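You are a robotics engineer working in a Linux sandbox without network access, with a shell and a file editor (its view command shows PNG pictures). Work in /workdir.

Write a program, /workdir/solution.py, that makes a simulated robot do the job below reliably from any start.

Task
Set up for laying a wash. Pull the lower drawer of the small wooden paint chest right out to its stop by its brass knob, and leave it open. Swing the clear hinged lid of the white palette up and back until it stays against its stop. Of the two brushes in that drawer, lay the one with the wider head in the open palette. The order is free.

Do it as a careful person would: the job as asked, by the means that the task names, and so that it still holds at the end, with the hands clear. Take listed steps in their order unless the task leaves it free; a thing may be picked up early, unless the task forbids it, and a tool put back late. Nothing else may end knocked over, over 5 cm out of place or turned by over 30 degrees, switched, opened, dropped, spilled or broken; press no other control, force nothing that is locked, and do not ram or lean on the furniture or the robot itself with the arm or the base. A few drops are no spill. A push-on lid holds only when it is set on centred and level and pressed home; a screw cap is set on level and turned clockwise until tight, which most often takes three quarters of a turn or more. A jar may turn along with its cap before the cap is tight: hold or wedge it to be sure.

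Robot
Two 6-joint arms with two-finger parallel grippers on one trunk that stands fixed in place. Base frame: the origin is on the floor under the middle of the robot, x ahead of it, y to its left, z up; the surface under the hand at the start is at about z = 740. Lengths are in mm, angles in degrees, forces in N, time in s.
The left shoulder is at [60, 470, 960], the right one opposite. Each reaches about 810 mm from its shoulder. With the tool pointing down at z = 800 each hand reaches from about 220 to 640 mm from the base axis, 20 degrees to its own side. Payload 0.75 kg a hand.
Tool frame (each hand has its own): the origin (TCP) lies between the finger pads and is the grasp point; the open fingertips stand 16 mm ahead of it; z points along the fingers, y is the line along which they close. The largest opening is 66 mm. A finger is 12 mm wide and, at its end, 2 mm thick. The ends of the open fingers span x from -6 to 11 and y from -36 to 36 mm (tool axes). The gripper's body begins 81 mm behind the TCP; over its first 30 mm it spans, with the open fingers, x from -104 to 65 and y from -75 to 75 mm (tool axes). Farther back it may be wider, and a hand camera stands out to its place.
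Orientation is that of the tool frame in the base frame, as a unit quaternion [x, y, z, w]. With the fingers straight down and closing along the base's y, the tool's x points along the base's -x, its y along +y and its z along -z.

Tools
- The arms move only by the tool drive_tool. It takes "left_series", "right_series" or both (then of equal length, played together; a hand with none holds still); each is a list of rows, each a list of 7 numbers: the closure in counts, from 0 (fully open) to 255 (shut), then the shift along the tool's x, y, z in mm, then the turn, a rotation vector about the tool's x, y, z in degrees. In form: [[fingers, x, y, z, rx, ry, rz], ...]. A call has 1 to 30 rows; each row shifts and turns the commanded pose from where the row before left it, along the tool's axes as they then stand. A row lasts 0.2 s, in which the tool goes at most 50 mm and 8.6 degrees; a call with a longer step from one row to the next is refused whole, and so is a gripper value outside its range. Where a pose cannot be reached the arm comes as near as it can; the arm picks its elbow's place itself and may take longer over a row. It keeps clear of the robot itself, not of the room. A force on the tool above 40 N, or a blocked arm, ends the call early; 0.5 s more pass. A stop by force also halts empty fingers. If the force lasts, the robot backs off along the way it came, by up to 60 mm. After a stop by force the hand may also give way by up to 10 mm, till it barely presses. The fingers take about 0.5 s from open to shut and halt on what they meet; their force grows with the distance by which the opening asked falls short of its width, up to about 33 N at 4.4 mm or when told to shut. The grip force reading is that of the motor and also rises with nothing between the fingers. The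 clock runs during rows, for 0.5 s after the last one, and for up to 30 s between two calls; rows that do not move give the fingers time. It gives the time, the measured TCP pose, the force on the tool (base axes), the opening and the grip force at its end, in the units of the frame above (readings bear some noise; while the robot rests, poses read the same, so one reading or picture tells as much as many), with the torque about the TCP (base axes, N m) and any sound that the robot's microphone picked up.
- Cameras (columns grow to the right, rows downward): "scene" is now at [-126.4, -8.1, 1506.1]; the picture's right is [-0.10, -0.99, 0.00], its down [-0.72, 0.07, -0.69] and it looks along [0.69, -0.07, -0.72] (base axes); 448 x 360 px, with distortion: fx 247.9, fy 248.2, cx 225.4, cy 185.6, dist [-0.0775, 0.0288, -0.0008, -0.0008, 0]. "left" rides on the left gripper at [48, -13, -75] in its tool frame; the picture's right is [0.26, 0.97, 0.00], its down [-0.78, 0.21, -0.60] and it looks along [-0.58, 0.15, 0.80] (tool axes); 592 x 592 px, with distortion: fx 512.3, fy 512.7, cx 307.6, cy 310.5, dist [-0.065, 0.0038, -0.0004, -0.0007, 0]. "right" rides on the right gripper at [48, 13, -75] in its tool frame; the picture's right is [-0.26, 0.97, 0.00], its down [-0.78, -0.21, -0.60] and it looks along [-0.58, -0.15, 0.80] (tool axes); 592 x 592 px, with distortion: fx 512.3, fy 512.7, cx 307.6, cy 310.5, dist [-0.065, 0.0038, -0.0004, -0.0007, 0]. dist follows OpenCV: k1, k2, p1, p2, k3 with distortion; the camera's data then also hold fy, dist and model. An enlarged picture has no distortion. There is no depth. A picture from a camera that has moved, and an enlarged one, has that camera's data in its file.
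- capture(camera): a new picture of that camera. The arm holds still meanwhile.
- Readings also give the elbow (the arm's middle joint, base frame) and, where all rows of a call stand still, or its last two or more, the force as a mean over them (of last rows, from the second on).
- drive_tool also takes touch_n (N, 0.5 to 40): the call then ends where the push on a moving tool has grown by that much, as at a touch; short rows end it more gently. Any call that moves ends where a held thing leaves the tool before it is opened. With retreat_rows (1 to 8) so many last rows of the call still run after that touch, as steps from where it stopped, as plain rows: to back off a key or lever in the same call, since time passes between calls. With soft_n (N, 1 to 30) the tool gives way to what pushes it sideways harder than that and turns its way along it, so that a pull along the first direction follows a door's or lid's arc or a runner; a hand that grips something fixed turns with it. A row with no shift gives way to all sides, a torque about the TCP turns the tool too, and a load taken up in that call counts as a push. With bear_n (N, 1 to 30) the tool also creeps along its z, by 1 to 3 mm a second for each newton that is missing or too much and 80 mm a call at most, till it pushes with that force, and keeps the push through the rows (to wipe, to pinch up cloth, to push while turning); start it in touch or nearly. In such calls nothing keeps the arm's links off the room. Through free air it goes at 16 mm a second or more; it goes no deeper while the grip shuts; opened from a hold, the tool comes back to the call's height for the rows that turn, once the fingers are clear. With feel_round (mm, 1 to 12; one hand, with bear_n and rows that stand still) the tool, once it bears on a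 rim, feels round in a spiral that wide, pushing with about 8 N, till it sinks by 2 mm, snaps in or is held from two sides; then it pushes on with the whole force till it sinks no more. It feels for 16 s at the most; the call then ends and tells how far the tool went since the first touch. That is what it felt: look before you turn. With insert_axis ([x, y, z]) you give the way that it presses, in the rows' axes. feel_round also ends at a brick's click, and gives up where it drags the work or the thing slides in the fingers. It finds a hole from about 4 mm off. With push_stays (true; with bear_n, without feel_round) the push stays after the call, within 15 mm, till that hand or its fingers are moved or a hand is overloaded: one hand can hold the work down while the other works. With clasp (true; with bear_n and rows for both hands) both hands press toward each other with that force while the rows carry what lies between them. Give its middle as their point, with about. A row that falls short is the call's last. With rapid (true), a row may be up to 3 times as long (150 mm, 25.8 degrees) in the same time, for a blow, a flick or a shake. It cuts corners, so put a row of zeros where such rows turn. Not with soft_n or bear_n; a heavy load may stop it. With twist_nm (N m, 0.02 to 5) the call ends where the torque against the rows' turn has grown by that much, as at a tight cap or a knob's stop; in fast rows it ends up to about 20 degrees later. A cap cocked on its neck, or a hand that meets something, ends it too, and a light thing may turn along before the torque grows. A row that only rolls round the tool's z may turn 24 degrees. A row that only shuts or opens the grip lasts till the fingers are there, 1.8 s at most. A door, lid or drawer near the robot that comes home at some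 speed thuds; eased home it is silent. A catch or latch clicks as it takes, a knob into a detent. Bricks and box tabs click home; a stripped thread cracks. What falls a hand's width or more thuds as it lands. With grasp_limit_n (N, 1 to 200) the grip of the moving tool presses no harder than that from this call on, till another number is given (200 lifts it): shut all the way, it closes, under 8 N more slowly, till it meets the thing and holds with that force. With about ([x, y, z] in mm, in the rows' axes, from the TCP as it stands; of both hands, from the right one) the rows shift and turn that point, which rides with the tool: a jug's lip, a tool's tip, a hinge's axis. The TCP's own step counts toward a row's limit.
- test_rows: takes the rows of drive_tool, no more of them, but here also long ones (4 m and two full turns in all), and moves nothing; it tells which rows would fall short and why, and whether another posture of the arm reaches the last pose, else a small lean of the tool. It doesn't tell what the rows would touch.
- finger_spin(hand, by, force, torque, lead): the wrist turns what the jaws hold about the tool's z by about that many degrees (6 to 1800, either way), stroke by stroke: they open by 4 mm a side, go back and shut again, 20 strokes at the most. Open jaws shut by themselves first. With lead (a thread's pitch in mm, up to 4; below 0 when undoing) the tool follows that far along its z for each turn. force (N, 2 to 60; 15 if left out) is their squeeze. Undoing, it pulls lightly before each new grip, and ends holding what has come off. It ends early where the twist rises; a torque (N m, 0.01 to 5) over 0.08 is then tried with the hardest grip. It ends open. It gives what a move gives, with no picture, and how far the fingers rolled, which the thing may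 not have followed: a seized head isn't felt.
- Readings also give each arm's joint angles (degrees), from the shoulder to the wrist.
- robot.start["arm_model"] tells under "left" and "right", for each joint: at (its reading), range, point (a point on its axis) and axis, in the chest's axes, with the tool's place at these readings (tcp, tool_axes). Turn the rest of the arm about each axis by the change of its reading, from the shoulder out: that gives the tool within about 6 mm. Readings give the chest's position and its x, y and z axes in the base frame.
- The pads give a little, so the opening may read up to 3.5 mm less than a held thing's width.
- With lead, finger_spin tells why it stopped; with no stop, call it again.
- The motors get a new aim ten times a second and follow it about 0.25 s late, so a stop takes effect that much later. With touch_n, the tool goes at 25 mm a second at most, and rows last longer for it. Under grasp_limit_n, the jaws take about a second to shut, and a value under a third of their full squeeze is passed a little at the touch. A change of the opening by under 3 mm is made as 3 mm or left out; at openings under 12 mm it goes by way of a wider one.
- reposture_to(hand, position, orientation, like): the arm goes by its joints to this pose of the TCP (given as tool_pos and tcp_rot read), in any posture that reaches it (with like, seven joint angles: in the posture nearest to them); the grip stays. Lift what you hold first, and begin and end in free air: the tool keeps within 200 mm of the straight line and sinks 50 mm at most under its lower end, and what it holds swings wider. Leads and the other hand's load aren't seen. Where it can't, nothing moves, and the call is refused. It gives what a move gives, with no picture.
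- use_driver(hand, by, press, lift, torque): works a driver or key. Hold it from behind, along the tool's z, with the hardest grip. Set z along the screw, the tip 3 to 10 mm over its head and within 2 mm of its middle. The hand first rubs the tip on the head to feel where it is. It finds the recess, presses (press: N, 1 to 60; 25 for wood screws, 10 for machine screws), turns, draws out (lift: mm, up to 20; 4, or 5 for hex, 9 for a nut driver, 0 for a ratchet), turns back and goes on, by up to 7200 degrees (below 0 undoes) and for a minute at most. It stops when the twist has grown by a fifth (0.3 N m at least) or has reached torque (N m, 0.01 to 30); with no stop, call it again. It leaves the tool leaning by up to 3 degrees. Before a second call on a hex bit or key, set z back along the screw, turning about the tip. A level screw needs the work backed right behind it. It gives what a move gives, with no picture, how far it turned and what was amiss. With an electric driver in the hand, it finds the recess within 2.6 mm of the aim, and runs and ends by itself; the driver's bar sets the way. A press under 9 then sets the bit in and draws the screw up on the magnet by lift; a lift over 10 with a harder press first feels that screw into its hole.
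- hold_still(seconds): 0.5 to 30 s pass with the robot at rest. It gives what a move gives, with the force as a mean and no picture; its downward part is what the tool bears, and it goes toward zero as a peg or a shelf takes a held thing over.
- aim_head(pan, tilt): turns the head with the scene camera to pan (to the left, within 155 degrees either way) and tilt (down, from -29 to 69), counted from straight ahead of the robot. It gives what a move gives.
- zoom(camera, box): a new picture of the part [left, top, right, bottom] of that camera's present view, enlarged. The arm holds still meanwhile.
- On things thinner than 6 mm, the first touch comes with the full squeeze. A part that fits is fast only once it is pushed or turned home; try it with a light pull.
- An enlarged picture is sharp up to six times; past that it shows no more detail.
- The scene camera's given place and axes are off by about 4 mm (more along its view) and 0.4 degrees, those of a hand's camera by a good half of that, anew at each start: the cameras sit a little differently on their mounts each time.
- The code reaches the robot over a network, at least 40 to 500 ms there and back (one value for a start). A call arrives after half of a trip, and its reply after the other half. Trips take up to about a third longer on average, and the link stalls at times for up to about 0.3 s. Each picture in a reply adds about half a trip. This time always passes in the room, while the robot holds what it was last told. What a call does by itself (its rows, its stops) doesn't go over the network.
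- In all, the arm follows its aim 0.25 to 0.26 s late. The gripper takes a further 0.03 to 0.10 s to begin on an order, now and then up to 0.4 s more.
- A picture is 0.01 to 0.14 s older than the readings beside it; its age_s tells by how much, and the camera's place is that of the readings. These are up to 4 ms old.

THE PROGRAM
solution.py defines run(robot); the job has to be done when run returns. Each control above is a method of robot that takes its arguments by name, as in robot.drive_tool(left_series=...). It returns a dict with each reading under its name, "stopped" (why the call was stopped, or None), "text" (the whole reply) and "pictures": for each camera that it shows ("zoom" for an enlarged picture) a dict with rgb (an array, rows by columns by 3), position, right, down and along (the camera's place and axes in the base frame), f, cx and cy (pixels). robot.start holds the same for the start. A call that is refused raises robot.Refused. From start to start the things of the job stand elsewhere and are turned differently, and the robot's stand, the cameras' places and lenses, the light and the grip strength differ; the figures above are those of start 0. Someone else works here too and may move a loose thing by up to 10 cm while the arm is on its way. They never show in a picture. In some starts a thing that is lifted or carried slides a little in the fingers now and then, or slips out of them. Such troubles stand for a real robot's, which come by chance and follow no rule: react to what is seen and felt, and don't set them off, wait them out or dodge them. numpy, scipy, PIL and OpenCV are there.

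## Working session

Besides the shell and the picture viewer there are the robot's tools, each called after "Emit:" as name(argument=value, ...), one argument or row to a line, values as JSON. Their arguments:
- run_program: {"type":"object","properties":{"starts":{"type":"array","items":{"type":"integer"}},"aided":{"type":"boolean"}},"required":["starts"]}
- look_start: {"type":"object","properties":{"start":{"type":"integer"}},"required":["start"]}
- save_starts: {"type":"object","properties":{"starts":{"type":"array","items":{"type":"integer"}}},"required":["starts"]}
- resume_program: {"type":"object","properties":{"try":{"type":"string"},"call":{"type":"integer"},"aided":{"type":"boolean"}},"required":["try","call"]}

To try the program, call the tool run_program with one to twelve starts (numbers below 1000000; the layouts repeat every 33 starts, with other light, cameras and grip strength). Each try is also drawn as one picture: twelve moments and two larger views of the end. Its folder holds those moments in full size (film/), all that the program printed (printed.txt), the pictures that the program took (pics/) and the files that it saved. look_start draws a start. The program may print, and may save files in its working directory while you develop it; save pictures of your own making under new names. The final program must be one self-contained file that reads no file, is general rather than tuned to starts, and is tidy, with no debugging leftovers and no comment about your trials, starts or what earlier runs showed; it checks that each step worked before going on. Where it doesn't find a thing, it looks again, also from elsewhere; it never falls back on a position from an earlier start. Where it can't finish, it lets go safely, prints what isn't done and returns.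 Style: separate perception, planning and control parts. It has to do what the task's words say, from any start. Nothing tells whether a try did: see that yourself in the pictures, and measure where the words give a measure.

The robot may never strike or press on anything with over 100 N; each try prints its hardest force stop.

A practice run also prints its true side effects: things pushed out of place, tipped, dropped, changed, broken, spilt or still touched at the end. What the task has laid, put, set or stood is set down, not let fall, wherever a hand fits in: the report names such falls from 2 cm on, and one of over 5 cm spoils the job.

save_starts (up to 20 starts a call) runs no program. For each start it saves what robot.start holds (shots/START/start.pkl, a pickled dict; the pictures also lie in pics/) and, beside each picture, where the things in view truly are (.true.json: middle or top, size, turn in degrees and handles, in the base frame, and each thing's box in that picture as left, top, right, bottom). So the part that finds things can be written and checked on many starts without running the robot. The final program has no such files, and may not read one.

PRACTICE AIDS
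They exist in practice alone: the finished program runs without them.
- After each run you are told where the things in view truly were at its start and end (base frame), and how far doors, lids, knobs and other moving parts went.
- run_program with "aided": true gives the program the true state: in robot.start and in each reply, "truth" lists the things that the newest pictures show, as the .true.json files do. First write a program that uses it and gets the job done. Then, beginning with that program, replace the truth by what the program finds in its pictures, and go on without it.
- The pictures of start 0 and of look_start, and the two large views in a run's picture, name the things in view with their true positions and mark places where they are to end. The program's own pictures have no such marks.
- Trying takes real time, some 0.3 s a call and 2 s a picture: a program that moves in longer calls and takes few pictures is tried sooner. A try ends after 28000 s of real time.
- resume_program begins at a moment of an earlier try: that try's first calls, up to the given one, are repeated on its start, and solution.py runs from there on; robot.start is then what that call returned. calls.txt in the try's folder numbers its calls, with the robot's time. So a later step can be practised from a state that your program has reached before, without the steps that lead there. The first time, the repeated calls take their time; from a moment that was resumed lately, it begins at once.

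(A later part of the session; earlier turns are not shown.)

```bash
cd /workdir; sed -n 1,330p src/2_planning.py
```

```text
# ======================================================================================
# Planning: from poses to joint paths
# ======================================================================================

# ---- what is in the way ----

Box = namedtuple("Box", "frame low high")
Move = namedtuple("Move", "name joints score")
FAR = 3000.0
NO_LOAD = np.zeros((0, 3))
ROOM = [Box(pose(), (-FAR, -FAR, 0), (FAR, FAR, TABLE_Z))]
TABLE_EDGE = flat_pose(0, 0, -4.6) @ shift(-416 * X)
DECK = Box(pose(), (-FAR, -620, 795), (177, 620, 835))
TRUNK = [DECK, Box(pose(), (-FAR, -130, 0), (-30, 130, 1700)),
         *(Box(shift([60, 470 * side, 0]), (-150, -90, 800), (90, 90, 930)) for side in SIDES.values())]


def lid_frame(palette, angle):
    return palette @ turned_about(HINGE, spin(Y, -np.asarray(angle, float)))


def lid_angle_at(palette, tool):
    """The angle of a lid that passes between the fingers."""
    x, _, z = place(np.linalg.inv(palette), tool[:3, 3]) - HINGE
    return np.degrees(np.arctan2(z, x) - np.arcsin((np.mean(LID_Z) - HINGE[2]) / np.hypot(x, z)))


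def palette_boxes(palette, angle):
    """The tray's walls with its narrow side well, and the lid with its tab."""
    (x, y), lid = TRAY_HALF, lid_frame(palette, angle)
    return [Box(palette, (x - 4, -y, 0), (x, y, TRAY_TOP)), Box(palette, (-x, -y, 0), (4 - x, y, TRAY_TOP)),
            Box(palette, (-x, DIVIDER_Y - 2, 0), (x, y, TRAY_TOP)), Box(palette, (-x, -y, 0), (x, 4 - y, TRAY_TOP)),
            Box(lid, (*-LID_HALF, LID_Z[0]), (*LID_HALF, LID_Z[1])), Box(lid, (x, -30, 778), (TAB_X, 30, 782))]


def chest_boxes(chest):
    """The chest with its upper knob, and the things that lie and stand behind and beside it."""
    return [Box(chest, (CHEST_FRONT, -197, 0), (270, 197, BOARD_Z)),
            Box(chest, (3, -197, BOARD_Z - 8), (270, 197, BOARD_Z + 2)),
            Box(chest, (-10, -11, UPPER_KNOB_Z - 11), (CHEST_FRONT, 11, UPPER_KNOB_Z + 11)),
            Box(chest, (60, -FAR, 0), (FAR, -197, 1000)),
            Box(chest, (85, 197, 0), (FAR, FAR, 800)),
            Box(chest, (200, -FAR, 0), (FAR, FAR, FAR))]


def drawer_boxes(chest, travel):
    frame = chest @ shift(points(-np.asarray(travel, float), 0, 0))
    return [Box(frame, (CHEST_FRONT, -186, 0), (CHEST_FRONT + 12, 186, 813)),
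            Box(frame, (CHEST_FRONT, 170, 0), (200, 186, 810)),
            Box(frame, (CHEST_FRONT, -186, 0), (200, -170, 810)),
            Box(frame, (-10, -11, KNOB_Z - 11), (CHEST_FRONT, 11, KNOB_Z + 11))]


def furniture(chest, travel):
    return [*TRUNK, *chest_boxes(chest), *drawer_boxes(chest, travel)]


def arm_boxes(model, joints):
    tool, elbow, wrist = model.links(joints)
    boxes = [Box(tool, (-28, -58, -70), (28, 58, TIP)), Box(tool, (-25, -77, -112), (66, 77, -70)),
             Box(tool, (-108, -45, -240), (45, 45, -77))]
    for a, b in ((model.shoulder, elbow), (elbow, wrist)):
        rot = tool_rot(azimuth(b - a), -np.degrees(np.arcsin(unit(b - a)[2])))
        boxes.append(Box(pose(rot, a), (-55, -45, -30), (55, 45, norm(b - a) + 30)))
    return boxes


def finger_points(opening, backs=(0, 6, 14, 24, 36, 50, 70, 90)):
    """Points on the four long edges of both fingers (2 x n x 3, tool frame); the first four are the tip's."""
    back, edge, outer = grid(backs, (-1, 1), (0, 1))
    finger = points(edge * np.minimum(6 + 0.4 * back, 28),
                    opening / 2 + outer * np.minimum(2 + 0.46 * back, 26), TIP - back)
    return np.array([finger * [1, -1, 1], finger])


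BODY = np.array([*((x, y, -95, 17) for x in (-6, 22) for y in (-60, -30, 0, 30, 60)),
                 (52, -13, -84, 14), (52, 13, -84, 14), (-80, 0, -105, 28), (-80, 0, -135, 28), (-45, 0, -125, 28),
                 (0, 0, -130, 38), (0, 0, -165, 40), (0, 0, -200, 42)], float)


def gaps(spots, boxes):
    """The distance of each spot from the nearest box; below zero inside one."""
    least = np.full(spots.shape[:-1], FAR)
    for frame, low, high in boxes:
        local = (spots - frame[..., None, :3, 3]) @ frame[..., :3, :3]
        out = np.maximum(np.subtract(low, local), np.subtract(local, high))
        least = np.minimum(least, norm(np.maximum(out, 0)) + np.minimum(out.max(-1), 0))
    return least


def carried(tool, local):
    return local @ np.swapaxes(tool[..., :3, :3], -1, -2) + tool[..., None, :3, 3]


def clearance(model, joints, opening, boxes, work=(), load=NO_LOAD):
    """How far an arm and its load stay from the boxes; from the work, only the fingers need not."""
    tool, elbow, wrist = model.links(joints)
    along = np.linspace(0, 0.85, 6)[:, None]
    body = np.concatenate([carried(tool, BODY[:, :3]), elbow[..., None, :] + along * (wrist - elbow)[..., None, :]], -2)
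    radii = np.r_[BODY[:, 3], [40.0] * len(along)]
    fingers = carried(tool, np.vstack([*finger_points(opening), load]))
    return np.minimum((gaps(body, [*boxes, *work]) - radii).min(-1), gaps(fingers, boxes).min(-1))


def rate_paths(model, tools, opening, boxes, work=(), cost=0.0, force=0.0):
    """Joint paths for candidate tool paths (k x n x 4 x 4), in both bends of the wrist, and a score for each:
    roomy and relaxed is high, impossible is minus infinity. The harder an arm is to push, the more its elbow
    should be bent: in a stretched arm, friction takes the force reading to the limit."""
    bent = np.interp(force, (20, 36), (58, 90))
    joints = np.concatenate([model.solve(tools, bend) for bend in (1, -1)])
    spare = np.minimum(joints - JOINT_LOW, JOINT_HIGH - joints).min((1, 2))
    jumps = abs(np.diff(joints, axis=1, prepend=joints[:, :1])).max((1, 2))
    straight = abs(joints[..., 4]).min(1)
    able = np.flatnonzero((spare > 5) & (jumps < 50) & (straight > 10))
    score = np.full(len(joints), -np.inf)
    if len(able):
        room = clearance(model, joints[able], opening, boxes, work).min(1)
        strain = (np.interp(joints[able, :, 2].min(1), (0, bent - 10, bent), (bent - 10, 3, 0))
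                  + np.maximum(25 - straight[able], 0) / 2 + abs(joints[able][..., [3, 5]]).max(1).sum(-1) * 0.02)
        price = np.tile(np.broadcast_to(cost, len(tools)), 2)[able]
        score[able] = np.where(room > 3, np.minimum(room, 25) - strain - price, -np.inf)
    return joints, score


def best_path(model, tools, *conditions, **more):
    joints, score = rate_paths(model, tools, *conditions, **more)
    return Move(model.name, joints[score.argmax()], score.max())


def displaced(model, move, by):
    """The same move for a thing that has turned out to lie a little elsewhere."""
    joints = model.solve(shift(by) @ model.tool(move.joints), np.sign(move.joints[0, 4]))
    if np.isnan(joints).any():
        raise Trouble(f"the {model.name} arm does not reach that far")
    return move._replace(joints=joints)


def at(moves, stage):
    return {move.name: move.joints[stage] for move in moves}


def score_of(move):
    return move.score


def total(moves):
    return sum(map(score_of, moves))


def shortfall(moves):
    return sum(min(move.score - 18, 0) for move in moves)


# ---- through free air ----

def plan_transit(model, start, goal, opening, boxes, load=NO_LOAD):
    """Joint waypoints to a goal that keep clear of the boxes. Detours grow from both ends until two of them meet."""
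    weight = np.array([1, 1, 0.8, 0.3, 0.4, 0.2])
    ends = np.array([start, goal])
    tight = clearance(model, ends, opening, boxes, load=load) - 2

    def free(a, b):
        joints = np.linspace(a, b, int(norm((b - a) * weight) / 1.5) + 2)
        need = np.minimum((tight + 0.8 * norm((joints[:, None] - ends) * weight)).min(1), 30)
        return all((clearance(model, joints[::n], opening, boxes, load=load) >= need[::n]).all() for n in (6, 1))

    def shortened(route):
        while len(route) > 1:
            route = route[next(i for i in range(len(route) - 1, 0, -1) if i == 1 or free(route[0], route[i])):]
            yield route[0]

    if free(start, goal):
        return [goal]
    chance = np.random.default_rng(0)
    outward, inward = [[start]], [[goal]]
    for reach, tree in itertools.product(np.tile(np.linspace(0.15, 1.0, 150), 8), (outward, inward)):
        stem = tree[chance.integers(len(tree))][:chance.integers(1, 4)]
        step = reach * (chance.normal(size=6) * [12, 10, 15, 25, 25, 15] + [0, -25, 8, 0, 0, 0])
        twig = np.clip(stem[-1] + step, JOINT_LOW + 15, JOINT_HIGH - 15)
        if free(stem[-1], twig):
            tree.append([*stem, twig])
            if free(outward[-1][-1], inward[-1][-1]):
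                return list(shortened(outward[-1] + inward[-1][::-1]))
    raise Trouble(f"the {model.name} arm finds no free way")


def plan_escape(model, joints, opening, boxes):
    """A short way back and up for a hand that is close to something."""
    if clearance(model, joints, opening, boxes) < 20:
        for back, up in ((60, 40), (30, 60), (0, 70), (60, 0), (25, 25)):
            backed = model.tool(joints) @ shift(points(0, 0, [-back / 2, -back, -back]))
            path = model.solve(shift(points(0, 0, [0, 0, up])) @ backed, np.sign(joints[4]))
            room = clearance(model, np.vstack([joints, path]), opening, boxes)
            if abs(path - joints).max() < 45 and room.min() > min(room[0], 8) - 4:
                return path
    return joints


def parked(model):
    return model.solve(pose(tool_rot(0, 90), [300, 640 * SIDES[model.name], 1080]), 1)


def plan_looks(model, target, distance, boxes, count):
    """Joints from which the hand camera sees a target: the easiest, then those most unlike the ones before."""
    heading, dip, roll = grid(np.arange(-60, 61, 20), np.arange(30, 131, 20), np.arange(-180, 180, 45))
    rot = tool_rot(azimuth(target - model.shoulder) + heading, dip, roll)
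    rot = rot[(rot @ model.gaze)[:, 2] < -0.6]
    tools = pose(rot, target - rot @ (model.lens + distance * model.gaze))[:, None]
    joints, score = rate_paths(model, tools, FULL_OPENING, boxes)
    good = np.argsort(-score)[:(score > score.max() - 6).sum()]
    joints = joints[good, 0]
    joints = joints[clearance(model, joints, FULL_OPENING, boxes) > 45]
    chosen = list(joints[:1])
    while 0 < len(chosen) < min(count, len(joints)):
        chosen.append(joints[norm((joints[:, None] - chosen) * [2, 2, 2, 1, 1, 0.7]).min(1).argmax()])
    return chosen


def through(*stretches):
    """Candidate tool paths (k x n x 4 x 4) from single poses and from stretches of poses."""
    return np.concatenate([s if s.ndim == 4 else s[:, None] for s in stretches], 1)


# ---- holds on the palette ----

def hands_along(models, palette, side):
    """The arms for a front corner of the palette and for the rear corner across from it."""
    diagonal = palette[:3, :3] @ points(TRAY_HALF[0], side * TRAY_HALF[1], 0)
    return sorted(models.values(), key=lambda model: -model.shoulder @ diagonal)


def plan_fork(model, corner, way, boxes, force=0.0):
    """A steep hand takes a corner of the lid between its open fingers and stays with it along the palette's way.
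    The path runs: above, off, on at each pose of the way, off, above."""
    out = unit(points(*corner, 0))
    dip, roll, lean, gap = grid((55, 70, 80, 92, 104, 116), (0, 180), (0, -18, 18), (26, 18))
    spot = points(*(corner * LID_HALF), LID_Z[1] - 3) - out * (FULL_OPENING / 2 + 3)
    on = (pose(spin(out, lean) @ tool_rot(azimuth(-out), dip, roll), spot)
          @ shift(points(16 * np.cos(np.radians(roll)), 0, 25 - TIP)))
    off = shift(gap[:, None] * out - lean[:, None] / 3 * np.cross(Z, out)) @ on
    above = shift(70 * Z) @ off
    tools = through(way[0] @ above, way[0] @ off, way @ on[:, None], way[-1] @ off, way[-1] @ above)
    cost = abs(dip - 70) * (0.3 if corner[0] > 0 else 0.15) + abs(lean) * 0.2 + (26 - gap) * 0.6
    return best_path(model, tools, FULL_OPENING, boxes, ROOM, cost, force)


def plan_drag(model, way, boxes):
    """One hand pinches the lid's tab, which is nearly as wide as the jaws open: one finger goes ahead and sets itself
    against the tab's side. The path runs: above, off, beside, against, on at each pose of the way, off, above."""
    dip, roll, side = grid((66, 54, 42, 30), (0, 180), (1, -1))
    tab, aside = points(TAB_X - 6, 0, LID_Z[0] + 5), points(0, side, 0)
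    on = pose(tool_rot(180, dip, roll), tab) @ shift((7 - TIP) * Z)
    askew = turned_about(tab + aside * FULL_OPENING / 2, spin(Z, 15 * side)) @ on
    entry = [shift(out * X + by * aside + up * Z) @ askew
             for out, by, up in ((25, 9, 80), (25, 9, 5), (0, 9, 0), (0, -5, 0))]
    tools = through(way[0] @ through(*entry, shift(-3 * aside) @ on), way[1:] @ on[:, None],
                    way[-1] @ shift(points(25, 0, [10, 80])) @ on[:, None])
    return best_path(model, tools, FULL_OPENING, boxes, ROOM, 18 + 0.1 * abs(dip - 54))


def plan_shove(models, start, goal, boxes):
    """Both hands slide the palette, held by two opposite corners; where that is awkward, one drags it by the tab."""
    way = blend(start, goal, 4)
    options = [[plan_fork(model, sign * np.array([1, side]), way, boxes)
                for sign, model in zip((1, -1), hands_along(models, way[1], side))] for side in (1, -1)]
    return max(max(options, key=total), *([plan_drag(model, way, boxes)] for model in models.values()), key=shortfall)


def plan_tow(models, start, goal, boxes):
    """One hand slides the open palette, pinched by a wall. The path runs: above, on at each pose of the way, above."""
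    walls = np.concatenate([flat_pose(RIM_HALF[0], np.array([-90, 0, 80]), 90),
                            flat_pose(*grid((0, 60), (RIM_HALF[1], -RIM_HALF[1])), 0)])
    wall, tilt, flip = grid(range(len(walls)), (0, -20, 20, -40, 40), (0, 180))
    on = walls[wall.astype(int)] @ pose(tool_rot(0, 90 + tilt, flip), (TRAY_TOP - 16) * Z) @ shift(-TIP * Z)
    way = np.array([start, *blend(start, goal, 4), goal])
    tools = shift(points(0, 0, [70, 0, 0, 0, 0, 70])) @ way @ on[:, None]
    work = [*ROOM, *palette_boxes(way, LID_STOP)]
    return max((best_path(model, tools, BRUSH_OPENING, boxes, work, 0.15 * abs(tilt)) for model in models.values()),
               key=score_of)


def plan_pry(models, palette, boxes, force):
    """The lid's catch is stronger than the tray is heavy, and only the pads grip the tray. So one open hand takes
    a front corner, holds the side wall down with one pad and rolls until its other finger has raised the lid's edge.
    The other hand backs the opposite corner. The paths run: above, off, on (through the roll), off, above."""
    toe, dips, rolls = 21.0, np.array([36.0, 39, 42]), np.linspace(9, 26.5 + 0.22 * force, 4)
    work = [*ROOM, *palette_boxes(palette, 0)]
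    options = []
    for side in (1, -1):
        front, rear = hands_along(models, palette, side)
        rot = spin(X, -side * rolls) @ tool_rot(180 + side * toe, dips[:, None])
        pad, lifter = points(0, -side * FULL_OPENING / 2, TIP), points(-6, side * FULL_OPENING / 2, TIP)
        spot = points(TRAY_HALF[0] - 1 - (rot[:, :1] @ (lifter - pad))[..., 0], side * TRAY_HALF[1], TABLE_Z + 12)
        on = pose(rot, spot) @ shift(-pad)
        off, above = shift([15, 15 * side, 2]), shift([28, 28 * side, 70])
        tools = through(above @ on[:, 0], off @ on[:, 0], on, off @ on[:, -1], above @ on[:, -1])
        options.append([best_path(front, palette @ tools, FULL_OPENING, boxes, work, (dips - 48) * 2, force),
                        plan_fork(rear, -np.array([1, side]), np.array([palette] * len(rolls)), boxes, force)])
    return max(options, key=total)


# ---- the lid and the drawer ----

def plan_stretch(model, palette, first, last, boxes):
    """Open jaws straddle the lid's edge from one angle to another: one finger lifts the lid, the other eases it down
    beyond its balance. The path runs: four poses that lead in, seven along the arc, and out."""
    edges = np.array([(TAB_X, 0, 0), *((LID_HALF[0], side * 125, 0) for side in (1, -1)),
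                      *((80, side * LID_HALF[1], 90 * side) for side in (1, -1))])
    edge, roll, skew, tilt, end_skew, end_tilt = grid(range(len(edges)), (90, -90), (0, -30, 30),
                                                      (0, 30) if first else (10,), (0, -35, 35), (-40, -15, 10))
    rim = flat_pose(*edges[edge.astype(int)].T)
    angles = np.r_[first, np.linspace(first + 15, last, 6)] if first else np.linspace(20, last, 7)
    rot = (spin(Y, -np.linspace(tilt, end_tilt, 7).T)
           @ tool_rot(180 + np.linspace(skew, end_skew, 7).T, 0, roll[:, None]))
    lower_tip = shift(points(0, np.sign(roll) * FULL_OPENING / 2, -TIP))
    brink = 6 * np.sin(np.radians(abs(skew))) - 11 * (edge == 0)
    bearing = pose(rot, points(brink - 1, 0, LID_Z[0])[:, None]) @ shift(13 * Z) @ lower_tip[:, None]
    balanced = np.clip((angles - 55) / 25, first > 0, 1)[:, None, None]
    shallow = (edges[edge.astype(int), 2] != 0) & (not first)
    hold = bearing + balanced * (pose(rot, points(np.where(shallow, -4, -22), 0, np.mean(LID_Z))[:, None]) - bearing)
    arc = lid_frame(pose(), angles) @ rim[:, None] @ hold
    if first:
        lead = [arc[:, 0] @ shift(-back * Z) for back in (80, 60, 40, 20)]
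    else:
        rot = spin(Y, -17) @ tool_rot(180 + skew, 0, roll)
        lead = [rim @ pose(rot, points(brink + out, 0, z)) @ lower_tip
                for out, z in ((45, 835), (26, 768), (-1, 776), (-9, 793))]
    tools = palette @ through(*lead, arc, arc[:, -1] @ shift(-70 * Z))
    work = [*ROOM, *palette_boxes(palette, np.r_[[first] * 4, angles, last])]
    cost = (5 * (edge > 0) * (not first) + 0.08 * (abs(skew) + abs(end_tilt)) + 0.04 * abs(end_skew - skew)
```

```bash
cd /workdir; sed -n 330,624p src/2_planning.py
```

```text
    cost = (5 * (edge > 0) * (not first) + 0.08 * (abs(skew) + abs(end_tilt)) + 0.04 * abs(end_skew - skew)
            + shallow * ((10 - end_tilt) / 10) ** 2 - 18)
    return best_path(model, tools, FULL_OPENING, boxes, work, cost)


def plan_swing(models, palette, boxes):
    """One stretch if an arm can follow the lid all the way; else one arm hands the lid over to the other."""
    options = [[plan_stretch(model, palette, 0, LID_STOP, boxes)] for model in models.values()]
    for angle, (lifter, taker) in itertools.product((55, 35), itertools.permutations(models.values())):
        if max(map(shortfall, options)) > -8:
            break
        lift = plan_stretch(lifter, palette, 0, angle, boxes)
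        if lift.score > -np.inf:
            held = [box for joints in lift.joints[-2:] for box in arm_boxes(lifter, joints)]
            options.append([lift, plan_stretch(taker, palette, angle, LID_STOP, [*boxes, *held])])
    return max(options, key=lambda moves: shortfall(moves) - 4 * len(moves))


KNOB_OPENING = 44.0
PULLS = np.r_[0, 25, 70, 115, DRAWER_TRAVEL + np.arange(0, 21, 4)]


def plan_pull(models, chest, travel, boxes):
    """The path runs: off the knob, on it through the pulls that are still to be made, and up."""
    heading, dip = grid((0, -10, 10), (28, 36, 44, 52))
    travels = np.maximum(PULLS, travel)
    on = pose(tool_rot(heading, dip)[:, None], points(-travels - 3, 0, KNOB_Z))
    tools = chest @ through(on[:, 0] @ shift(-60 * Z), on, shift([-15, 0, 50]) @ on[:, -1])
    work = [*ROOM, *chest_boxes(chest), *drawer_boxes(chest, np.r_[travel, travels, DRAWER_TRAVEL])]
    cost = abs(heading) * 0.4 + (dip - 28) * 0.25 - 8
    return max((best_path(model, tools, KNOB_OPENING, boxes, work, cost) for model in models.values()), key=score_of)


def plan_opening(models, palette, chest):
    """Whether the drawer had better be pulled before the lid is swung, and the moves for both."""
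    options = []
    for travel, angle in ((0, LID_STOP), (DRAWER_TRAVEL, 0)):
        moves = [plan_pull(models, chest, 0, [*TRUNK, *palette_boxes(palette, angle)])]
        if moves[0].score > -np.inf:
            moves += plan_swing(models, palette, furniture(chest, travel))
        options.append((travel > 0, moves))
        if shortfall(moves) > -4 or separation(palette_boxes(palette, 0), open_drawer(chest)) < 6:
            break
    return max(options, key=lambda option: shortfall(option[1]))


# ---- where the palette should lie ----

FARTHEST_SHIFT = 48.5
FARTHEST_TURN = 28.0


class Impasse(Trouble):
    """As things lie, there is no way to open the palette."""


def open_drawer(chest):
    front, *_, knob = drawer_boxes(chest, DRAWER_TRAVEL + 4)
    return [front._replace(high=(200, *front.high[1:])), knob]


def separation(these, those):
    """How far two sets of upright boxes lie apart, seen from above; below zero where they overlap."""
    def beyond(a, b):
        corners = carried(np.linalg.inv(a.frame) @ b.frame, grid(*zip(b.low, b.high)).T[::2])[..., :2]
        return np.maximum(corners.min(-2) - a.high[:2], a.low[:2] - corners.max(-2)).max(-1)
    return np.min([np.maximum(beyond(a, b), beyond(b, a)) for a in these for b in those], 0)


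def room_to_open(places, chest):
    """The room that a palette has for swinging its lid back and for standing beside the open drawer."""
    def behind(box):
        lean, height = np.radians(LID_STOP - 90), min(box.high[2] - HINGE[2], 2 * LID_HALF[0])
        reach = (LID_Z[1] - HINGE[2]) / np.cos(lean) + height * np.tan(lean)
        return separation([Box(places, (HINGE[0] - reach, -LID_HALF[1], 0), (HINGE[0], LID_HALF[1], 0))], [box])

    fixed, drawer = [DECK, *chest_boxes(chest)], open_drawer(chest)
    trays = Box(places, (*-TRAY_HALF, 0), (*TRAY_HALF, 0))
    beside_drawer = np.min([separation([trays], drawer), *map(behind, drawer)], 0)
    return np.min([separation(palette_boxes(places, 0)[-2:], fixed), *map(behind, fixed), beside_drawer + 5], 0)


def places_around(frame, reach, step, turns):
    ticks = step * np.arange(-(reach // step), reach // step + 1)
    x, y, turn = grid(ticks, ticks, turns)
    return (shift(points(x, y, 0)) @ frame @ flat_pose(0, 0, turn))[np.hypot(x, y) <= reach]


def supported(places, home, chest):
    """Whether places lie well within the table's front edge, or no nearer to it than the palette was."""
    def depth(frames):
        return place(np.linalg.inv(chest @ TABLE_EDGE), frames[..., :3, 3])[..., 0]
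    return depth(places) >= min(depth(home), 95) - 8


def best_place(models, places, bonus, merit, boxes):
    """The place that is best for the next steps, counting the effort and the risk of getting there; or None.
    The first place is where the palette lies now."""
    palette, away = places[0], np.arange(len(places)) > 0
    distance, turn = apart(places, palette)
    bonus = bonus - distance * 0.04 - turn * 0.06 - 6 * away
    hope = bonus + np.where(away, shortfall(plan_shove(models, palette, palette, boxes)), FAR)
    best, most = None, -np.inf
    for tried in range(150):
        i = hope.argmax()
        if hope[i] <= most + 4 + 0.2 * tried:
            break
        hope[mismatch(places, places[i]) < 20 if i else 0] = -np.inf
        worth = bonus[i] + (shortfall(plan_shove(models, palette, places[i], boxes)) if i else 0)
        for moves in merit(places[i]) if worth > most else ():
            worth += shortfall(moves)
            if worth <= most:
                break
        if worth > most:
            best, most = places[i], worth
    return best


def open_places(palette, anchor, home, chest):
    """The palette's present place and those around an anchor, and how well it would stand open at each."""
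    places = np.concatenate([[palette], places_around(anchor, FARTHEST_SHIFT - 1, 4, np.arange(-26, 27, 2))])
    distance, turn = apart(places, anchor)[0], apart(places, home)[1]
    room = room_to_open(places, chest)
    bonus = (np.interp(room, (-8, 8, 20), (-27, 8, 20)) - np.maximum(turn - 23, 0) * 0.7
             - np.interp(distance, (30, 40, 44, FARTHEST_SHIFT), (0, 3, 8, 24)))
    allowed = (room > -8) & (distance < FARTHEST_SHIFT) & (turn < FARTHEST_TURN) & supported(places, home, chest)
    return places, np.where(allowed, bonus, -np.inf)


def plan_open_place(models, palette, home, chest, boxes):
    """Where the palette is to end: with room for its lid and the drawer, and near its own place.
    One that already lies farther off and cannot be taken back shut is opened about there."""
    def merit(spot):
        yield plan_opening(models, spot, chest)[1]

    for anchor in (home, palette) if apart(palette, home)[0] > FARTHEST_SHIFT else (home,):
        spot = best_place(models, *open_places(palette, anchor, home, chest), merit, boxes)
        if spot is not None:
            return spot
    raise Impasse("the palette has no room to stand open beside the open drawer within 5 cm of its place")


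def has_strayed(palette, home):
    return np.greater(apart(palette, home), (FARTHEST_SHIFT, FARTHEST_TURN + 1)).any()


def plan_return(models, palette, home, chest, boxes):
    places, bonus = open_places(palette, home, home, chest)
    return plan_tow(models, palette, places[(bonus - 0.1 * mismatch(places, palette)).argmax()], boxes)


def plan_pry_place(models, palette, end, chest, boxes, force):
    """Where the catch is to be undone; if it can be, where the palette is or where it is to end."""
    def merit(spot):
        yield plan_pry(models, spot, boxes, force)
        if mismatch(spot, end) > 0:
            yield plan_shove(models, spot, end, boxes)

    places = np.concatenate([[palette, end], places_around(palette, 115, 35, np.arange(-48, 49, 12))])
    room = separation(palette_boxes(places, 0)[-2:], boxes)
    allowed = (room >= min(room[0], 15)) & supported(places, palette, chest)
    spot = best_place(models, places, np.where(allowed, -4.0 * (mismatch(places, end) > 0), -np.inf), merit, boxes)
    if spot is None:
        raise Impasse("the hands cannot get at the palette's corners")
    return spot


# ---- the brush ----

BRUSH_OPENING = 24.0
BRUSH_OUTLINE = np.vstack([points(np.linspace(-HANDLE_HALF, HANDLE_HALF, 7), 0, 0),
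                           points(*grid((HANDLE_HALF + 30, BRUSH_END), (-WIDE_HEAD / 2, WIDE_HEAD / 2)), 0)])
BALANCE = 38.0
EASY_SCORE = 8.0


def floor_at(spot, palette, chest):
    in_tray, in_chest = (place(np.linalg.inv(frame), spot)[:2] for frame in (palette, chest))
    if (abs(in_tray) < TRAY_HALF).all():
        return TRAY_FLOOR
    return DRAWER_FLOOR if in_chest[0] > CHEST_FRONT - DRAWER_TRAVEL and abs(in_chest[1]) < 180 else TABLE_Z


def lies_in_tray(brush, palette):
    ends = place(np.linalg.inv(palette) @ brush, points([-50, 50], 0, 0))
    return (abs(ends[:, :2]) < TRAY_HALF).all()


def holds_brush(width):
    return 4 < width < 2 * HANDLE_RADIUS + 5


def station_of(grip):
    return place(grip, (TIP - HANDLE_RADIUS) * Z)[..., 0]


def has_slid(before, now):
    """Whether two grips differ by enough to make another hand miss the handle."""
    stations = points([BALANCE - 32, BALANCE + 32], 0, 0)
    return (abs(place(before @ np.linalg.inv(now), stations) - stations) > [14, 8, 8]).any()


def brush_grips(station):
    """Tool poses in the brush frame that pinch the handle there, with the fingertips down at the floor."""
    tilt, lean, flip = grid(np.arange(-36, 37, 12), np.arange(-28, 29, 4), (0, 180))
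    rot = spin(X, lean) @ tool_rot(0, 90 + tilt, flip)
    return pose(rot, points(station, 0, 5 * np.sin(np.radians(abs(tilt))) - HANDLE_RADIUS)) @ shift(-TIP * Z)


def descents(tools):
    return shift(points(0, 0, [90, 55, 25, 0])) @ tools.reshape(-1, 1, 4, 4)


def rate_grips(model, brushes, grips, boxes):
    """A score for each place of the brush with each grip."""
    score = rate_paths(model, descents(brushes[:, None] @ grips), BRUSH_OPENING, boxes, ROOM)[1]
    return score.reshape(2, len(brushes), len(grips)).max(0) - abs(grips[:, :2, 2]) @ [2, 4]


def tray_places(palette, boxes):
    """Places for the brush on the tray's floor, and what each costs for being near a wall or off the middle."""
    x, turn, end = grid((0, -25, 25, -50, 50), np.arange(-45, 46, 15), (90, -90))
    places = palette @ pose(spin(Z, turn + end), points(x, (DIVIDER_Y - TRAY_HALF[1]) / 2, TRAY_FLOOR + HANDLE_RADIUS))
    places = places @ shift((HANDLE_HALF - BRUSH_END) / 2 * X)
    room = gaps(carried(places, BRUSH_OUTLINE), boxes).min(-1)
    return places[room > 16], (abs(x) * 0.1 + np.maximum(28 - room, 0) * 0.4)[room > 16]


def table_places(chest, boxes):
    x, y, turn = grid((150, 250), np.arange(-200, 701, 100), np.arange(0, 360, 45))
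    places = chest @ TABLE_EDGE @ pose(spin(Z, turn), points(x, y, TABLE_Z + HANDLE_RADIUS))
    return places, np.where(gaps(carried(places, BRUSH_OUTLINE), boxes).min(-1) > 30, 0, np.inf)


def rate_laying(model, grips, palette, boxes):
    places, cost = tray_places(palette, boxes)
    return (rate_grips(model, places, grips, boxes) - cost[:, None]).max(0)


def plan_pick(models, brush, palette, boxes):
    """The grip, as near the brush's balance as may be, and the way down to it.
    A grip that also serves to lay the brush in the tray is preferred."""
    for aside in (0, 15, -15, 30, -30, -50):
        grips = brush_grips(BALANCE + aside)
        options = []
        for model in models.values():
            score = rate_grips(model, brush[None], grips, boxes)[0]
            able = score > -np.inf
            if able.any():
                score[able] += 0.15 * np.clip(rate_laying(model, grips[able], palette, boxes), 0, 20)
                options.append((score.max(), grips[score.argmax()], model))
        if options:
            _, grip, model = max(options, key=lambda option: option[0])
            return grip, best_path(model, descents(brush @ grip), BRUSH_OPENING, boxes, ROOM)
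    raise Trouble("no hand can get at the brush")


def plan_lay(model, grip, palette, boxes):
    places, cost = tray_places(palette, boxes)
    return best_path(model, descents(places @ grip), BRUSH_OPENING, boxes, ROOM, cost)


def plan_put_aside(model, grip, chest, boxes):
    places, cost = table_places(chest, boxes)
    return best_path(model, descents(places @ grip), BRUSH_OPENING, boxes, ROOM, cost)


def fingers_apart(a, b):
    """How far the fingers at tool pose b stay beside or ahead of those at a, when both pinch the handle."""
    spots = carried(np.linalg.inv(a) @ b, np.vstack(finger_points(2 * HANDLE_RADIUS)))
    back = TIP - spots[..., 2]
    return np.maximum(abs(spots[..., 0]) - 6 - 0.4 * back, -back).min(-1)


def plan_meeting(giver, grip, taker, palette, eye, boxes):
    """The hands face each other where the eye sees the handle's slant, and the taker pinches it beside the giver's
    fingers. Gives the taker's grip and both moves; the paths run: off, on."""
    held = station_of(grip)
    grips = np.concatenate([brush_grips(min(held + aside, HANDLE_HALF - 6)) for aside in (-32, 32, -48)])
    opposed = pose(spin(X, 180)) @ grips @ shift(6 * Z)
    room = np.minimum(fingers_apart(grip, opposed), fingers_apart(opposed, grip))
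    safety = 3 * np.minimum(room, 8) - 0.3 * abs(station_of(grips) - 20)
    best = (rate_laying(taker, grips, palette, boxes) + safety).argmax()
    x, z, heading, roll = grid((330, 420), (900, 980, 1060, 1140), (0, -25, 25), np.arange(0, 360, 30))
    brushes = pose(tool_rot(90 * SIDES[giver.name] + heading, 0, roll), points(x, 0, z))
    boxes = [*boxes, *ROOM]
    facing = abs(((brushes @ grip)[:, :3, 1] * unit(eye - brushes[:, :3, 3])).sum(-1))
    cost = np.where(gaps(carried(brushes, BRUSH_OUTLINE), boxes).min(-1) > 40,
                    (z - 900) * 0.02 + np.interp(facing, (0.4, 0.75), (10, 0)), np.inf)
    rated = [rate_paths(model, through(brushes @ hold @ shift(-70 * Z), brushes @ hold), KNOB_OPENING, boxes, cost=cost)
             for model, hold in ((giver, grip), (taker, opposed[best]))]
    i = sum(score.reshape(2, -1).max(0) for _, score in rated).argmax()
    note("meeting", held, place(grips[best], TIP * Z)[0], room[best], facing[i], z[i], heading[i], roll[i])
    return grips[best], [max((Move(model.name, joints[k], score[k]) for k in (i, i + len(brushes))), key=score_of)
                         for model, (joints, score) in zip((giver, taker), rated)]
```

```bash
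cd /workdir; cat src/0_geometry.py src/3_control.py
```

```text
"""Set up for laying a wash: open the palette and the lower drawer, lay the wide brush in the palette.

The parts are geometry, perception, planning, control and the job itself.
Lengths are in mm, angles in degrees, forces in N; poses are 4 x 4 matrices in the base frame.
"""
import contextlib
import itertools
from collections import namedtuple

import cv2
import numpy as np
from scipy import ndimage
from scipy.optimize import least_squares
from scipy.spatial.transform import Rotation

# ======================================================================================
# Geometry: the shapes of the things and of the arms
# ======================================================================================

TABLE_Z = 740.0

# Palette frame: origin under the tray's middle, x toward the lid's tab, z as in the base frame.
TRAY_HALF = np.array([107.0, 156.0])
TRAY_FLOOR = 744.0
TRAY_TOP = 773.0
TRAY_WALL = 4.0
RIM_HALF = np.array([105.5, 154.3])
RIM_Z = 771.0
DIVIDER_Y = 122.0
LID_HALF = np.array([112.0, 161.0])
LID_Z = (775.0, 787.0)
TAB_X = 127.0
TAB_WIDTH = 60.0
HINGE = np.array([-113.0, 0.0, 753.0])
LID_STOP = 109.0

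# Chest frame: origin under the lower knob of the shut chest, x into the chest.
KNOB_Z = 781.0
UPPER_KNOB_Z = 847.0
KNOB_SIZE = 21.2
CHEST_FRONT = 19.0
BOARD_HALF = np.array([122.5, 192.5])
BOARD_MIDDLE = 128.0
BOARD_Z = 892.0
DRAWER_TRAVEL = 155.0
DRAWER_FLOOR = 756.0

# Brush frame: origin in the middle of the handle, x toward the head.
HANDLE_HALF = 74.0
HANDLE_RADIUS = 6.0
HANDLE_SHAPE = ((-HANDLE_HALF, 30.0, HANDLE_HALF), (4.5, 11.0, 8.5))
BRUSH_END = 136.0
WIDE_HEAD = 30.0

SIDES = {"left": 1.0, "right": -1.0}
FULL_OPENING = 66.0
TIP = 16.0
JOINT_LOW = np.array([-175.0, -104, 2, -175, -105, -175])
JOINT_HIGH = np.array([175.0, 70, 178, 175, 126, 175])
X, Y, Z = np.eye(3)


class Trouble(Exception):
    """A step did not work."""


def norm(v):
    return np.linalg.norm(v, axis=-1)


def unit(v):
    return v / norm(v)[..., None]


def wrap(angle):
    return (angle + 180.0) % 360.0 - 180.0


def azimuth(v):
    return np.degrees(np.arctan2(v[..., 1], v[..., 0]))


def points(x, y, z):
    return np.stack(np.broadcast_arrays(x, y, z), -1).astype(float)


def grid(*values):
    """Every combination of the values, one array for each argument."""
    return np.array(list(itertools.product(*values)), float).T


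def spin(axis, angle):
    a = np.radians(np.asarray(angle, float))[..., None, None]
    k = np.cross(np.eye(3), axis)
    return np.eye(3) + np.sin(a) * k + (1 - np.cos(a)) * (k @ k)


def pose(rot=np.eye(3), pos=np.zeros(3)):
    pos = np.asarray(pos, float)
    out = np.zeros(np.broadcast_shapes(rot.shape[:-2], pos.shape[:-1]) + (4, 4))
    out[..., :3, :3], out[..., :3, 3], out[..., 3, 3] = rot, pos, 1.0
    return out


def shift(by):
    return pose(pos=by)


def flat_pose(x, y, yaw):
    return pose(spin(Z, yaw), points(x, y, 0.0))


def yaw_of(frame):
    return azimuth(frame[..., :3, 0])


def turned_about(point, rot):
    return shift(point) @ pose(rot) @ shift(-point)


def small_turn(degrees):
    return Rotation.from_rotvec(np.radians(degrees)).as_matrix()


def turn_between(a, b):
    """The rotation vector that takes pose a to pose b, in a's axes."""
    return np.degrees(Rotation.from_matrix(a[:3, :3].T @ b[:3, :3]).as_rotvec())


def place(frame, local):
    """Points given in a frame, in the base frame."""
    return (frame[..., :3, :3] @ np.asarray(local, float)[..., None])[..., 0] + frame[..., :3, 3]


def apart(a, b):
    """How far two poses of a thing differ: distance, and difference in heading."""
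    return norm(a[..., :2, 3] - b[..., :2, 3]), abs(wrap(yaw_of(a) - yaw_of(b)))


def mismatch(a, b):
    """About how far the corners of a thing the size of the palette differ between two poses."""
    distance, turn = apart(a, b)
    return distance + 3 * turn


def blend(a, b, count):
    turn = turn_between(a, b)
    return np.array([pose(a[:3, :3] @ small_turn(turn * t), a[:3, 3] + (b - a)[:3, 3] * t)
                     for t in np.linspace(0, 1, count)])


def tool_rot(heading, dip, roll=0.0):
    """Fingers pointing along a heading and dipped below level; without roll the jaws close level."""
    return spin(Z, heading) @ spin(Y, dip) @ spin(X, roll) @ spin(Y, 90.0)


class ArmModel:
    """Kinematics of one arm. Its errors are six joint offsets, a shift of the shoulder,
    and a shift and a turn of the hand camera on its mount."""

    UPPER = np.array([59.55, 0.0, 300.0])
    FORE = 300.0
    HAND = 199.8

    def __init__(self, name, errors=np.zeros(15)):
        side = SIDES[name]
        self.name = name
        self.offsets = errors[:6]
        self.signs = np.array([-side, 1, 1, -side, 1, -side])
        self.shoulder = np.array([60.0, 470.0 * side, 960.0]) + errors[6:9]
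        self.lens = np.array([48.0, -13.0 * side, -75.0])
        self.gaze = np.array([-0.58, 0.15 * side, 0.80])
        self.mount = shift(errors[9:12]) @ turned_about(self.lens, small_turn(errors[12:]))

    def links(self, joints):
        """Tool pose, elbow and wrist at these joint readings."""
        a = np.moveaxis((joints + self.offsets) * self.signs, -1, 0)
        rot = spin(Z, a[0]) @ spin(Y, a[1])
        elbow = self.shoulder + rot @ self.UPPER
        rot = rot @ spin(Y, a[2] - 90)
        wrist = elbow + rot[..., 0] * self.FORE
        rot = rot @ spin(X, a[3]) @ spin(Y, a[4]) @ spin(X, a[5])
        return pose(rot @ spin(Y, 90), wrist + rot[..., 0] * self.HAND), elbow, wrist

    def tool(self, joints):
        return self.links(joints)[0]

    def solve(self, tool, bend):
        """Joint readings for tool poses, with the wrist bent one way (1) or the other (-1); NaN out of reach."""
        wrist = tool[..., :3, 3] - self.HAND * tool[..., :3, 2] - self.shoulder
        upper, out, span = norm(self.UPPER), norm(wrist[..., :2]), norm(wrist)
        span = np.where((span < upper + self.FORE - 3) & (span > 150), span, np.nan)
        rise = np.arctan2(wrist[..., 2], out) + np.arccos((upper**2 + span**2 - self.FORE**2) / (2 * upper * span))
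        fall = np.degrees(np.arctan2(upper * np.sin(rise) - wrist[..., 2], out - upper * np.cos(rise)))
        lean = np.degrees(np.arctan2(self.UPPER[2], self.UPPER[0]) - rise)
        m = spin(Y, -fall) @ spin(Z, -azimuth(wrist)) @ tool[..., :3, :3] @ spin(Y, -90)
        hand = np.degrees([np.arctan2(bend * m[..., 1, 0], -bend * m[..., 2, 0]),
                           bend * np.arccos(np.clip(m[..., 0, 0], -1, 1)),
                           np.arctan2(bend * m[..., 0, 1], bend * m[..., 0, 2])])
        return np.stack([azimuth(wrist), lean, fall - lean + 90, *hand], -1) * self.signs - self.offsets

    def levers(self, joints):
        """How far the fingertips go for a degree of each joint (6 x 3)."""
        tips = place(self.tool(joints + 0.01 * np.eye(7, 6)), TIP * Z)
        return (tips[:6] - tips[6]) / 0.01
# ======================================================================================
# Control: from joint paths to rows, and the taking of pictures
# ======================================================================================

STIFFNESS = np.array([150.0, 265, 265, 100, 130, 17]) * 1000 * np.radians(1) ** 2
BLOCKED = 18.0


class Slip(Trouble):
    """A move ended because something came out from between the fingers."""


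class Overload(Trouble):
    """A move ended because the force on a hand passed the robot's limit."""


class Arm:
    """One soft arm. To be at its aim, it is commanded beyond it by what its weight,
    the friction in its joints and the force that it is to exert take away."""

    def __init__(self, name, reading):
        self.name = name
        self.nominal = self.model = ArmModel(name)
        self.take(reading)
        self.opening = self.width
        self.aim, self.sense, self.push = self.joints, np.zeros(6), np.zeros(3)

    def take(self, reading):
        coarse = np.delete(reading[f"{self.name}_joint angles"], 2)
        tool = pose(Rotation.from_quat(reading[f"{self.name}_tcp_rot"]).as_matrix(), reading[f"{self.name}_tool_pos"])
        fine = self.nominal.solve(tool, 1 if coarse[4] > 0 else -1)
        self.joints = fine if abs(fine - coarse).max() < 0.5 else coarse
        self.width = reading[f"{self.name}_gripper_width"]

    @property
    def tool(self):
        return self.model.tool(self.joints)

    def command(self):
        lean, elbow = np.radians(self.aim[1:3])
        upper, fore = 0.2 * np.cos(lean) + np.sin(lean), np.sin(lean + elbow)
        sag = np.array([0, upper + 0.75 * fore, 0.45 * fore, 0, 0, 0])
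        friction = np.array([0.12, 0.1 + abs(0.45 * upper + 0.72 * fore), 0.1 + 0.5 * abs(fore), 0.1, 0.2, 0.1])
        give = self.nominal.levers(self.aim) @ self.push / STIFFNESS
        return self.nominal.tool(self.aim - sag + self.sense * friction + give)

    def step(self, aim, push, relax=False):
        """Moves the aim on, and gives the commanded poses before and after."""
        before = self.command()
        self.sense = np.zeros(6) if relax else np.clip(self.sense + (aim - self.aim) / 0.06, -1, 1)
        self.aim, self.push = aim, push
        return before, self.command()

    def rows(self, before, after, count):
        poses = blend(before, after, count + 1)
        closure = float(np.clip(255 * (1 - self.opening / FULL_OPENING), 0, 255))
        return [[closure, *(a[:3, :3].T @ (b - a)[:3, 3]).tolist(), *turn_between(a, b).tolist()]
                for a, b in zip(poses, poses[1:])]


class Motion:
    """Drives both arms."""

    def __init__(self, robot):
        self.robot = robot
        self.arms = {name: Arm(name, robot.start) for name in SIDES}

    def _send(self, steps):
        series = {name: [] for name in steps[0]}
        for step in steps:
            count = int(max(max(norm((b - a)[:3, 3]) / 45, norm(turn_between(a, b)) / 8) for a, b in step.values())) + 1
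            for name, (a, b) in step.items():
                series[name] += self.arms[name].rows(a, b, count)
        for first in range(0, max(map(len, series.values())), 30):
            reply = self.robot.drive_tool(**{f"{name}_series": rows[first:first + 30] for name, rows in series.items()})
            self.reply = reply
            for arm in self.arms.values():
                arm.take(reply)
            if reply["stopped"]:
                for arm in map(self.arms.get, series):
                    arm.aim, arm.sense, arm.push = arm.joints, np.array([0, 1.0, 1, 0, 0, 0]), np.zeros(3)
                why = reply["stopped"]
                raise (Slip if "left the tool" in why else Overload if "force" in why else Trouble)(why)

    def follow(self, paths, pace, push=None):
        """Runs one or both arms through equally many joint waypoints, at about pace mm a row, easing in and out.
        With push (a force for each arm) they are in touch with something and build that force up on the way."""
        arms = [self.arms[name] for name in paths]
        knots = [np.vstack([arm.aim, paths[arm.name]]) for arm in arms]
        forces = [(arm.push, push[arm.name] if push else np.zeros(3)) for arm in arms]
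        lengths = np.max([norm(np.diff(k, axis=0) * [9, 10, 8, 4, 5, 4]) for k in knots], 0) + 0.01
        marks = np.r_[0, np.cumsum(lengths)] / lengths.sum()
        count = int((lengths.sum() + max(norm(b - a) for a, b in forces)) / pace) + 3
        calls = count // 22 + 1
        ramp = np.linspace(0, 1, count // calls + 2)[1:]
        for call in range(calls):
            steps = [{arm.name: arm.step(np.array([np.interp(t, marks, column) for column in k.T]), a + (b - a) * t)
                      for arm, k, (a, b) in zip(arms, knots, forces)}
                     for t in (call + ramp * ramp * (3 - 2 * ramp)) / calls]
            if call == calls - 1:
                steps += [{arm.name: arm.step(arm.aim, arm.push, relax) for arm in arms}
                          for relax in (False, False, False, not push)]
            self._send(steps)
        if not push:
            for arm in arms:
                arm.aim = arm.joints

    def arrive(self, paths, pace=12, within=1.2):
        """Follows paths through free air and corrects the end until the fingertips are there."""
        goals = {name: np.atleast_2d(path)[-1] for name, path in paths.items()}
        for _ in range(4):
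            with contextlib.suppress(Slip):
                self.follow(paths, pace)
            misses = {name: norm(self.miss(name, goal)) for name, goal in goals.items()}
            note("miss", *misses.values(), within)
            if max(misses.values()) > within + BLOCKED:
                raise Trouble("a hand is held up on its way")
            paths = {name: goals[name] for name in goals if misses[name] > within}
            if not paths:
                break

    def rest(self, name):
        """Ends an arm's push and leaves it to the friction in its joints."""
        arm = self.arms[name]
        self._send([{name: arm.step(arm.aim, np.zeros(3), relax=True)}])

    def miss(self, name, goal):
        arm = self.arms[name]
        return place(arm.tool, TIP * Z) - place(arm.model.tool(goal), TIP * Z)

    def jaws(self, name, opening):
        arm = self.arms[name]
        if abs(arm.opening - opening) > 1:
            arm.opening = opening
            self._send([{name: arm.step(arm.aim, arm.push)}] * 3)
        return arm.width


class Eyes:
    """Takes the pictures."""

    def __init__(self, robot):
        self.robot = robot
        self.wide = View(robot.start["pictures"]["scene"])

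    def turn(self, pan, tilt):
        self.robot.aim_head(pan=float(pan), tilt=float(tilt))

    def overview(self):
        self.wide = self.picture("scene")
        return self.wide

    def close_up(self, frame, low, high):
        corners = place(frame, grid(*zip(low, high)).T)
        return View(self.robot.zoom(camera="scene", box=self.wide.box_around(corners))["pictures"]["zoom"])

    def picture(self, camera):
        return View(self.robot.capture(camera=camera)["pictures"][camera])

    def from_hand(self, arm):
        """A hand camera's picture, with the camera where it truly is."""
        view = self.picture(arm.name)
        view.pose = arm.tool @ arm.model.mount @ np.linalg.inv(arm.nominal.tool(arm.joints)) @ view.pose
        return view
```

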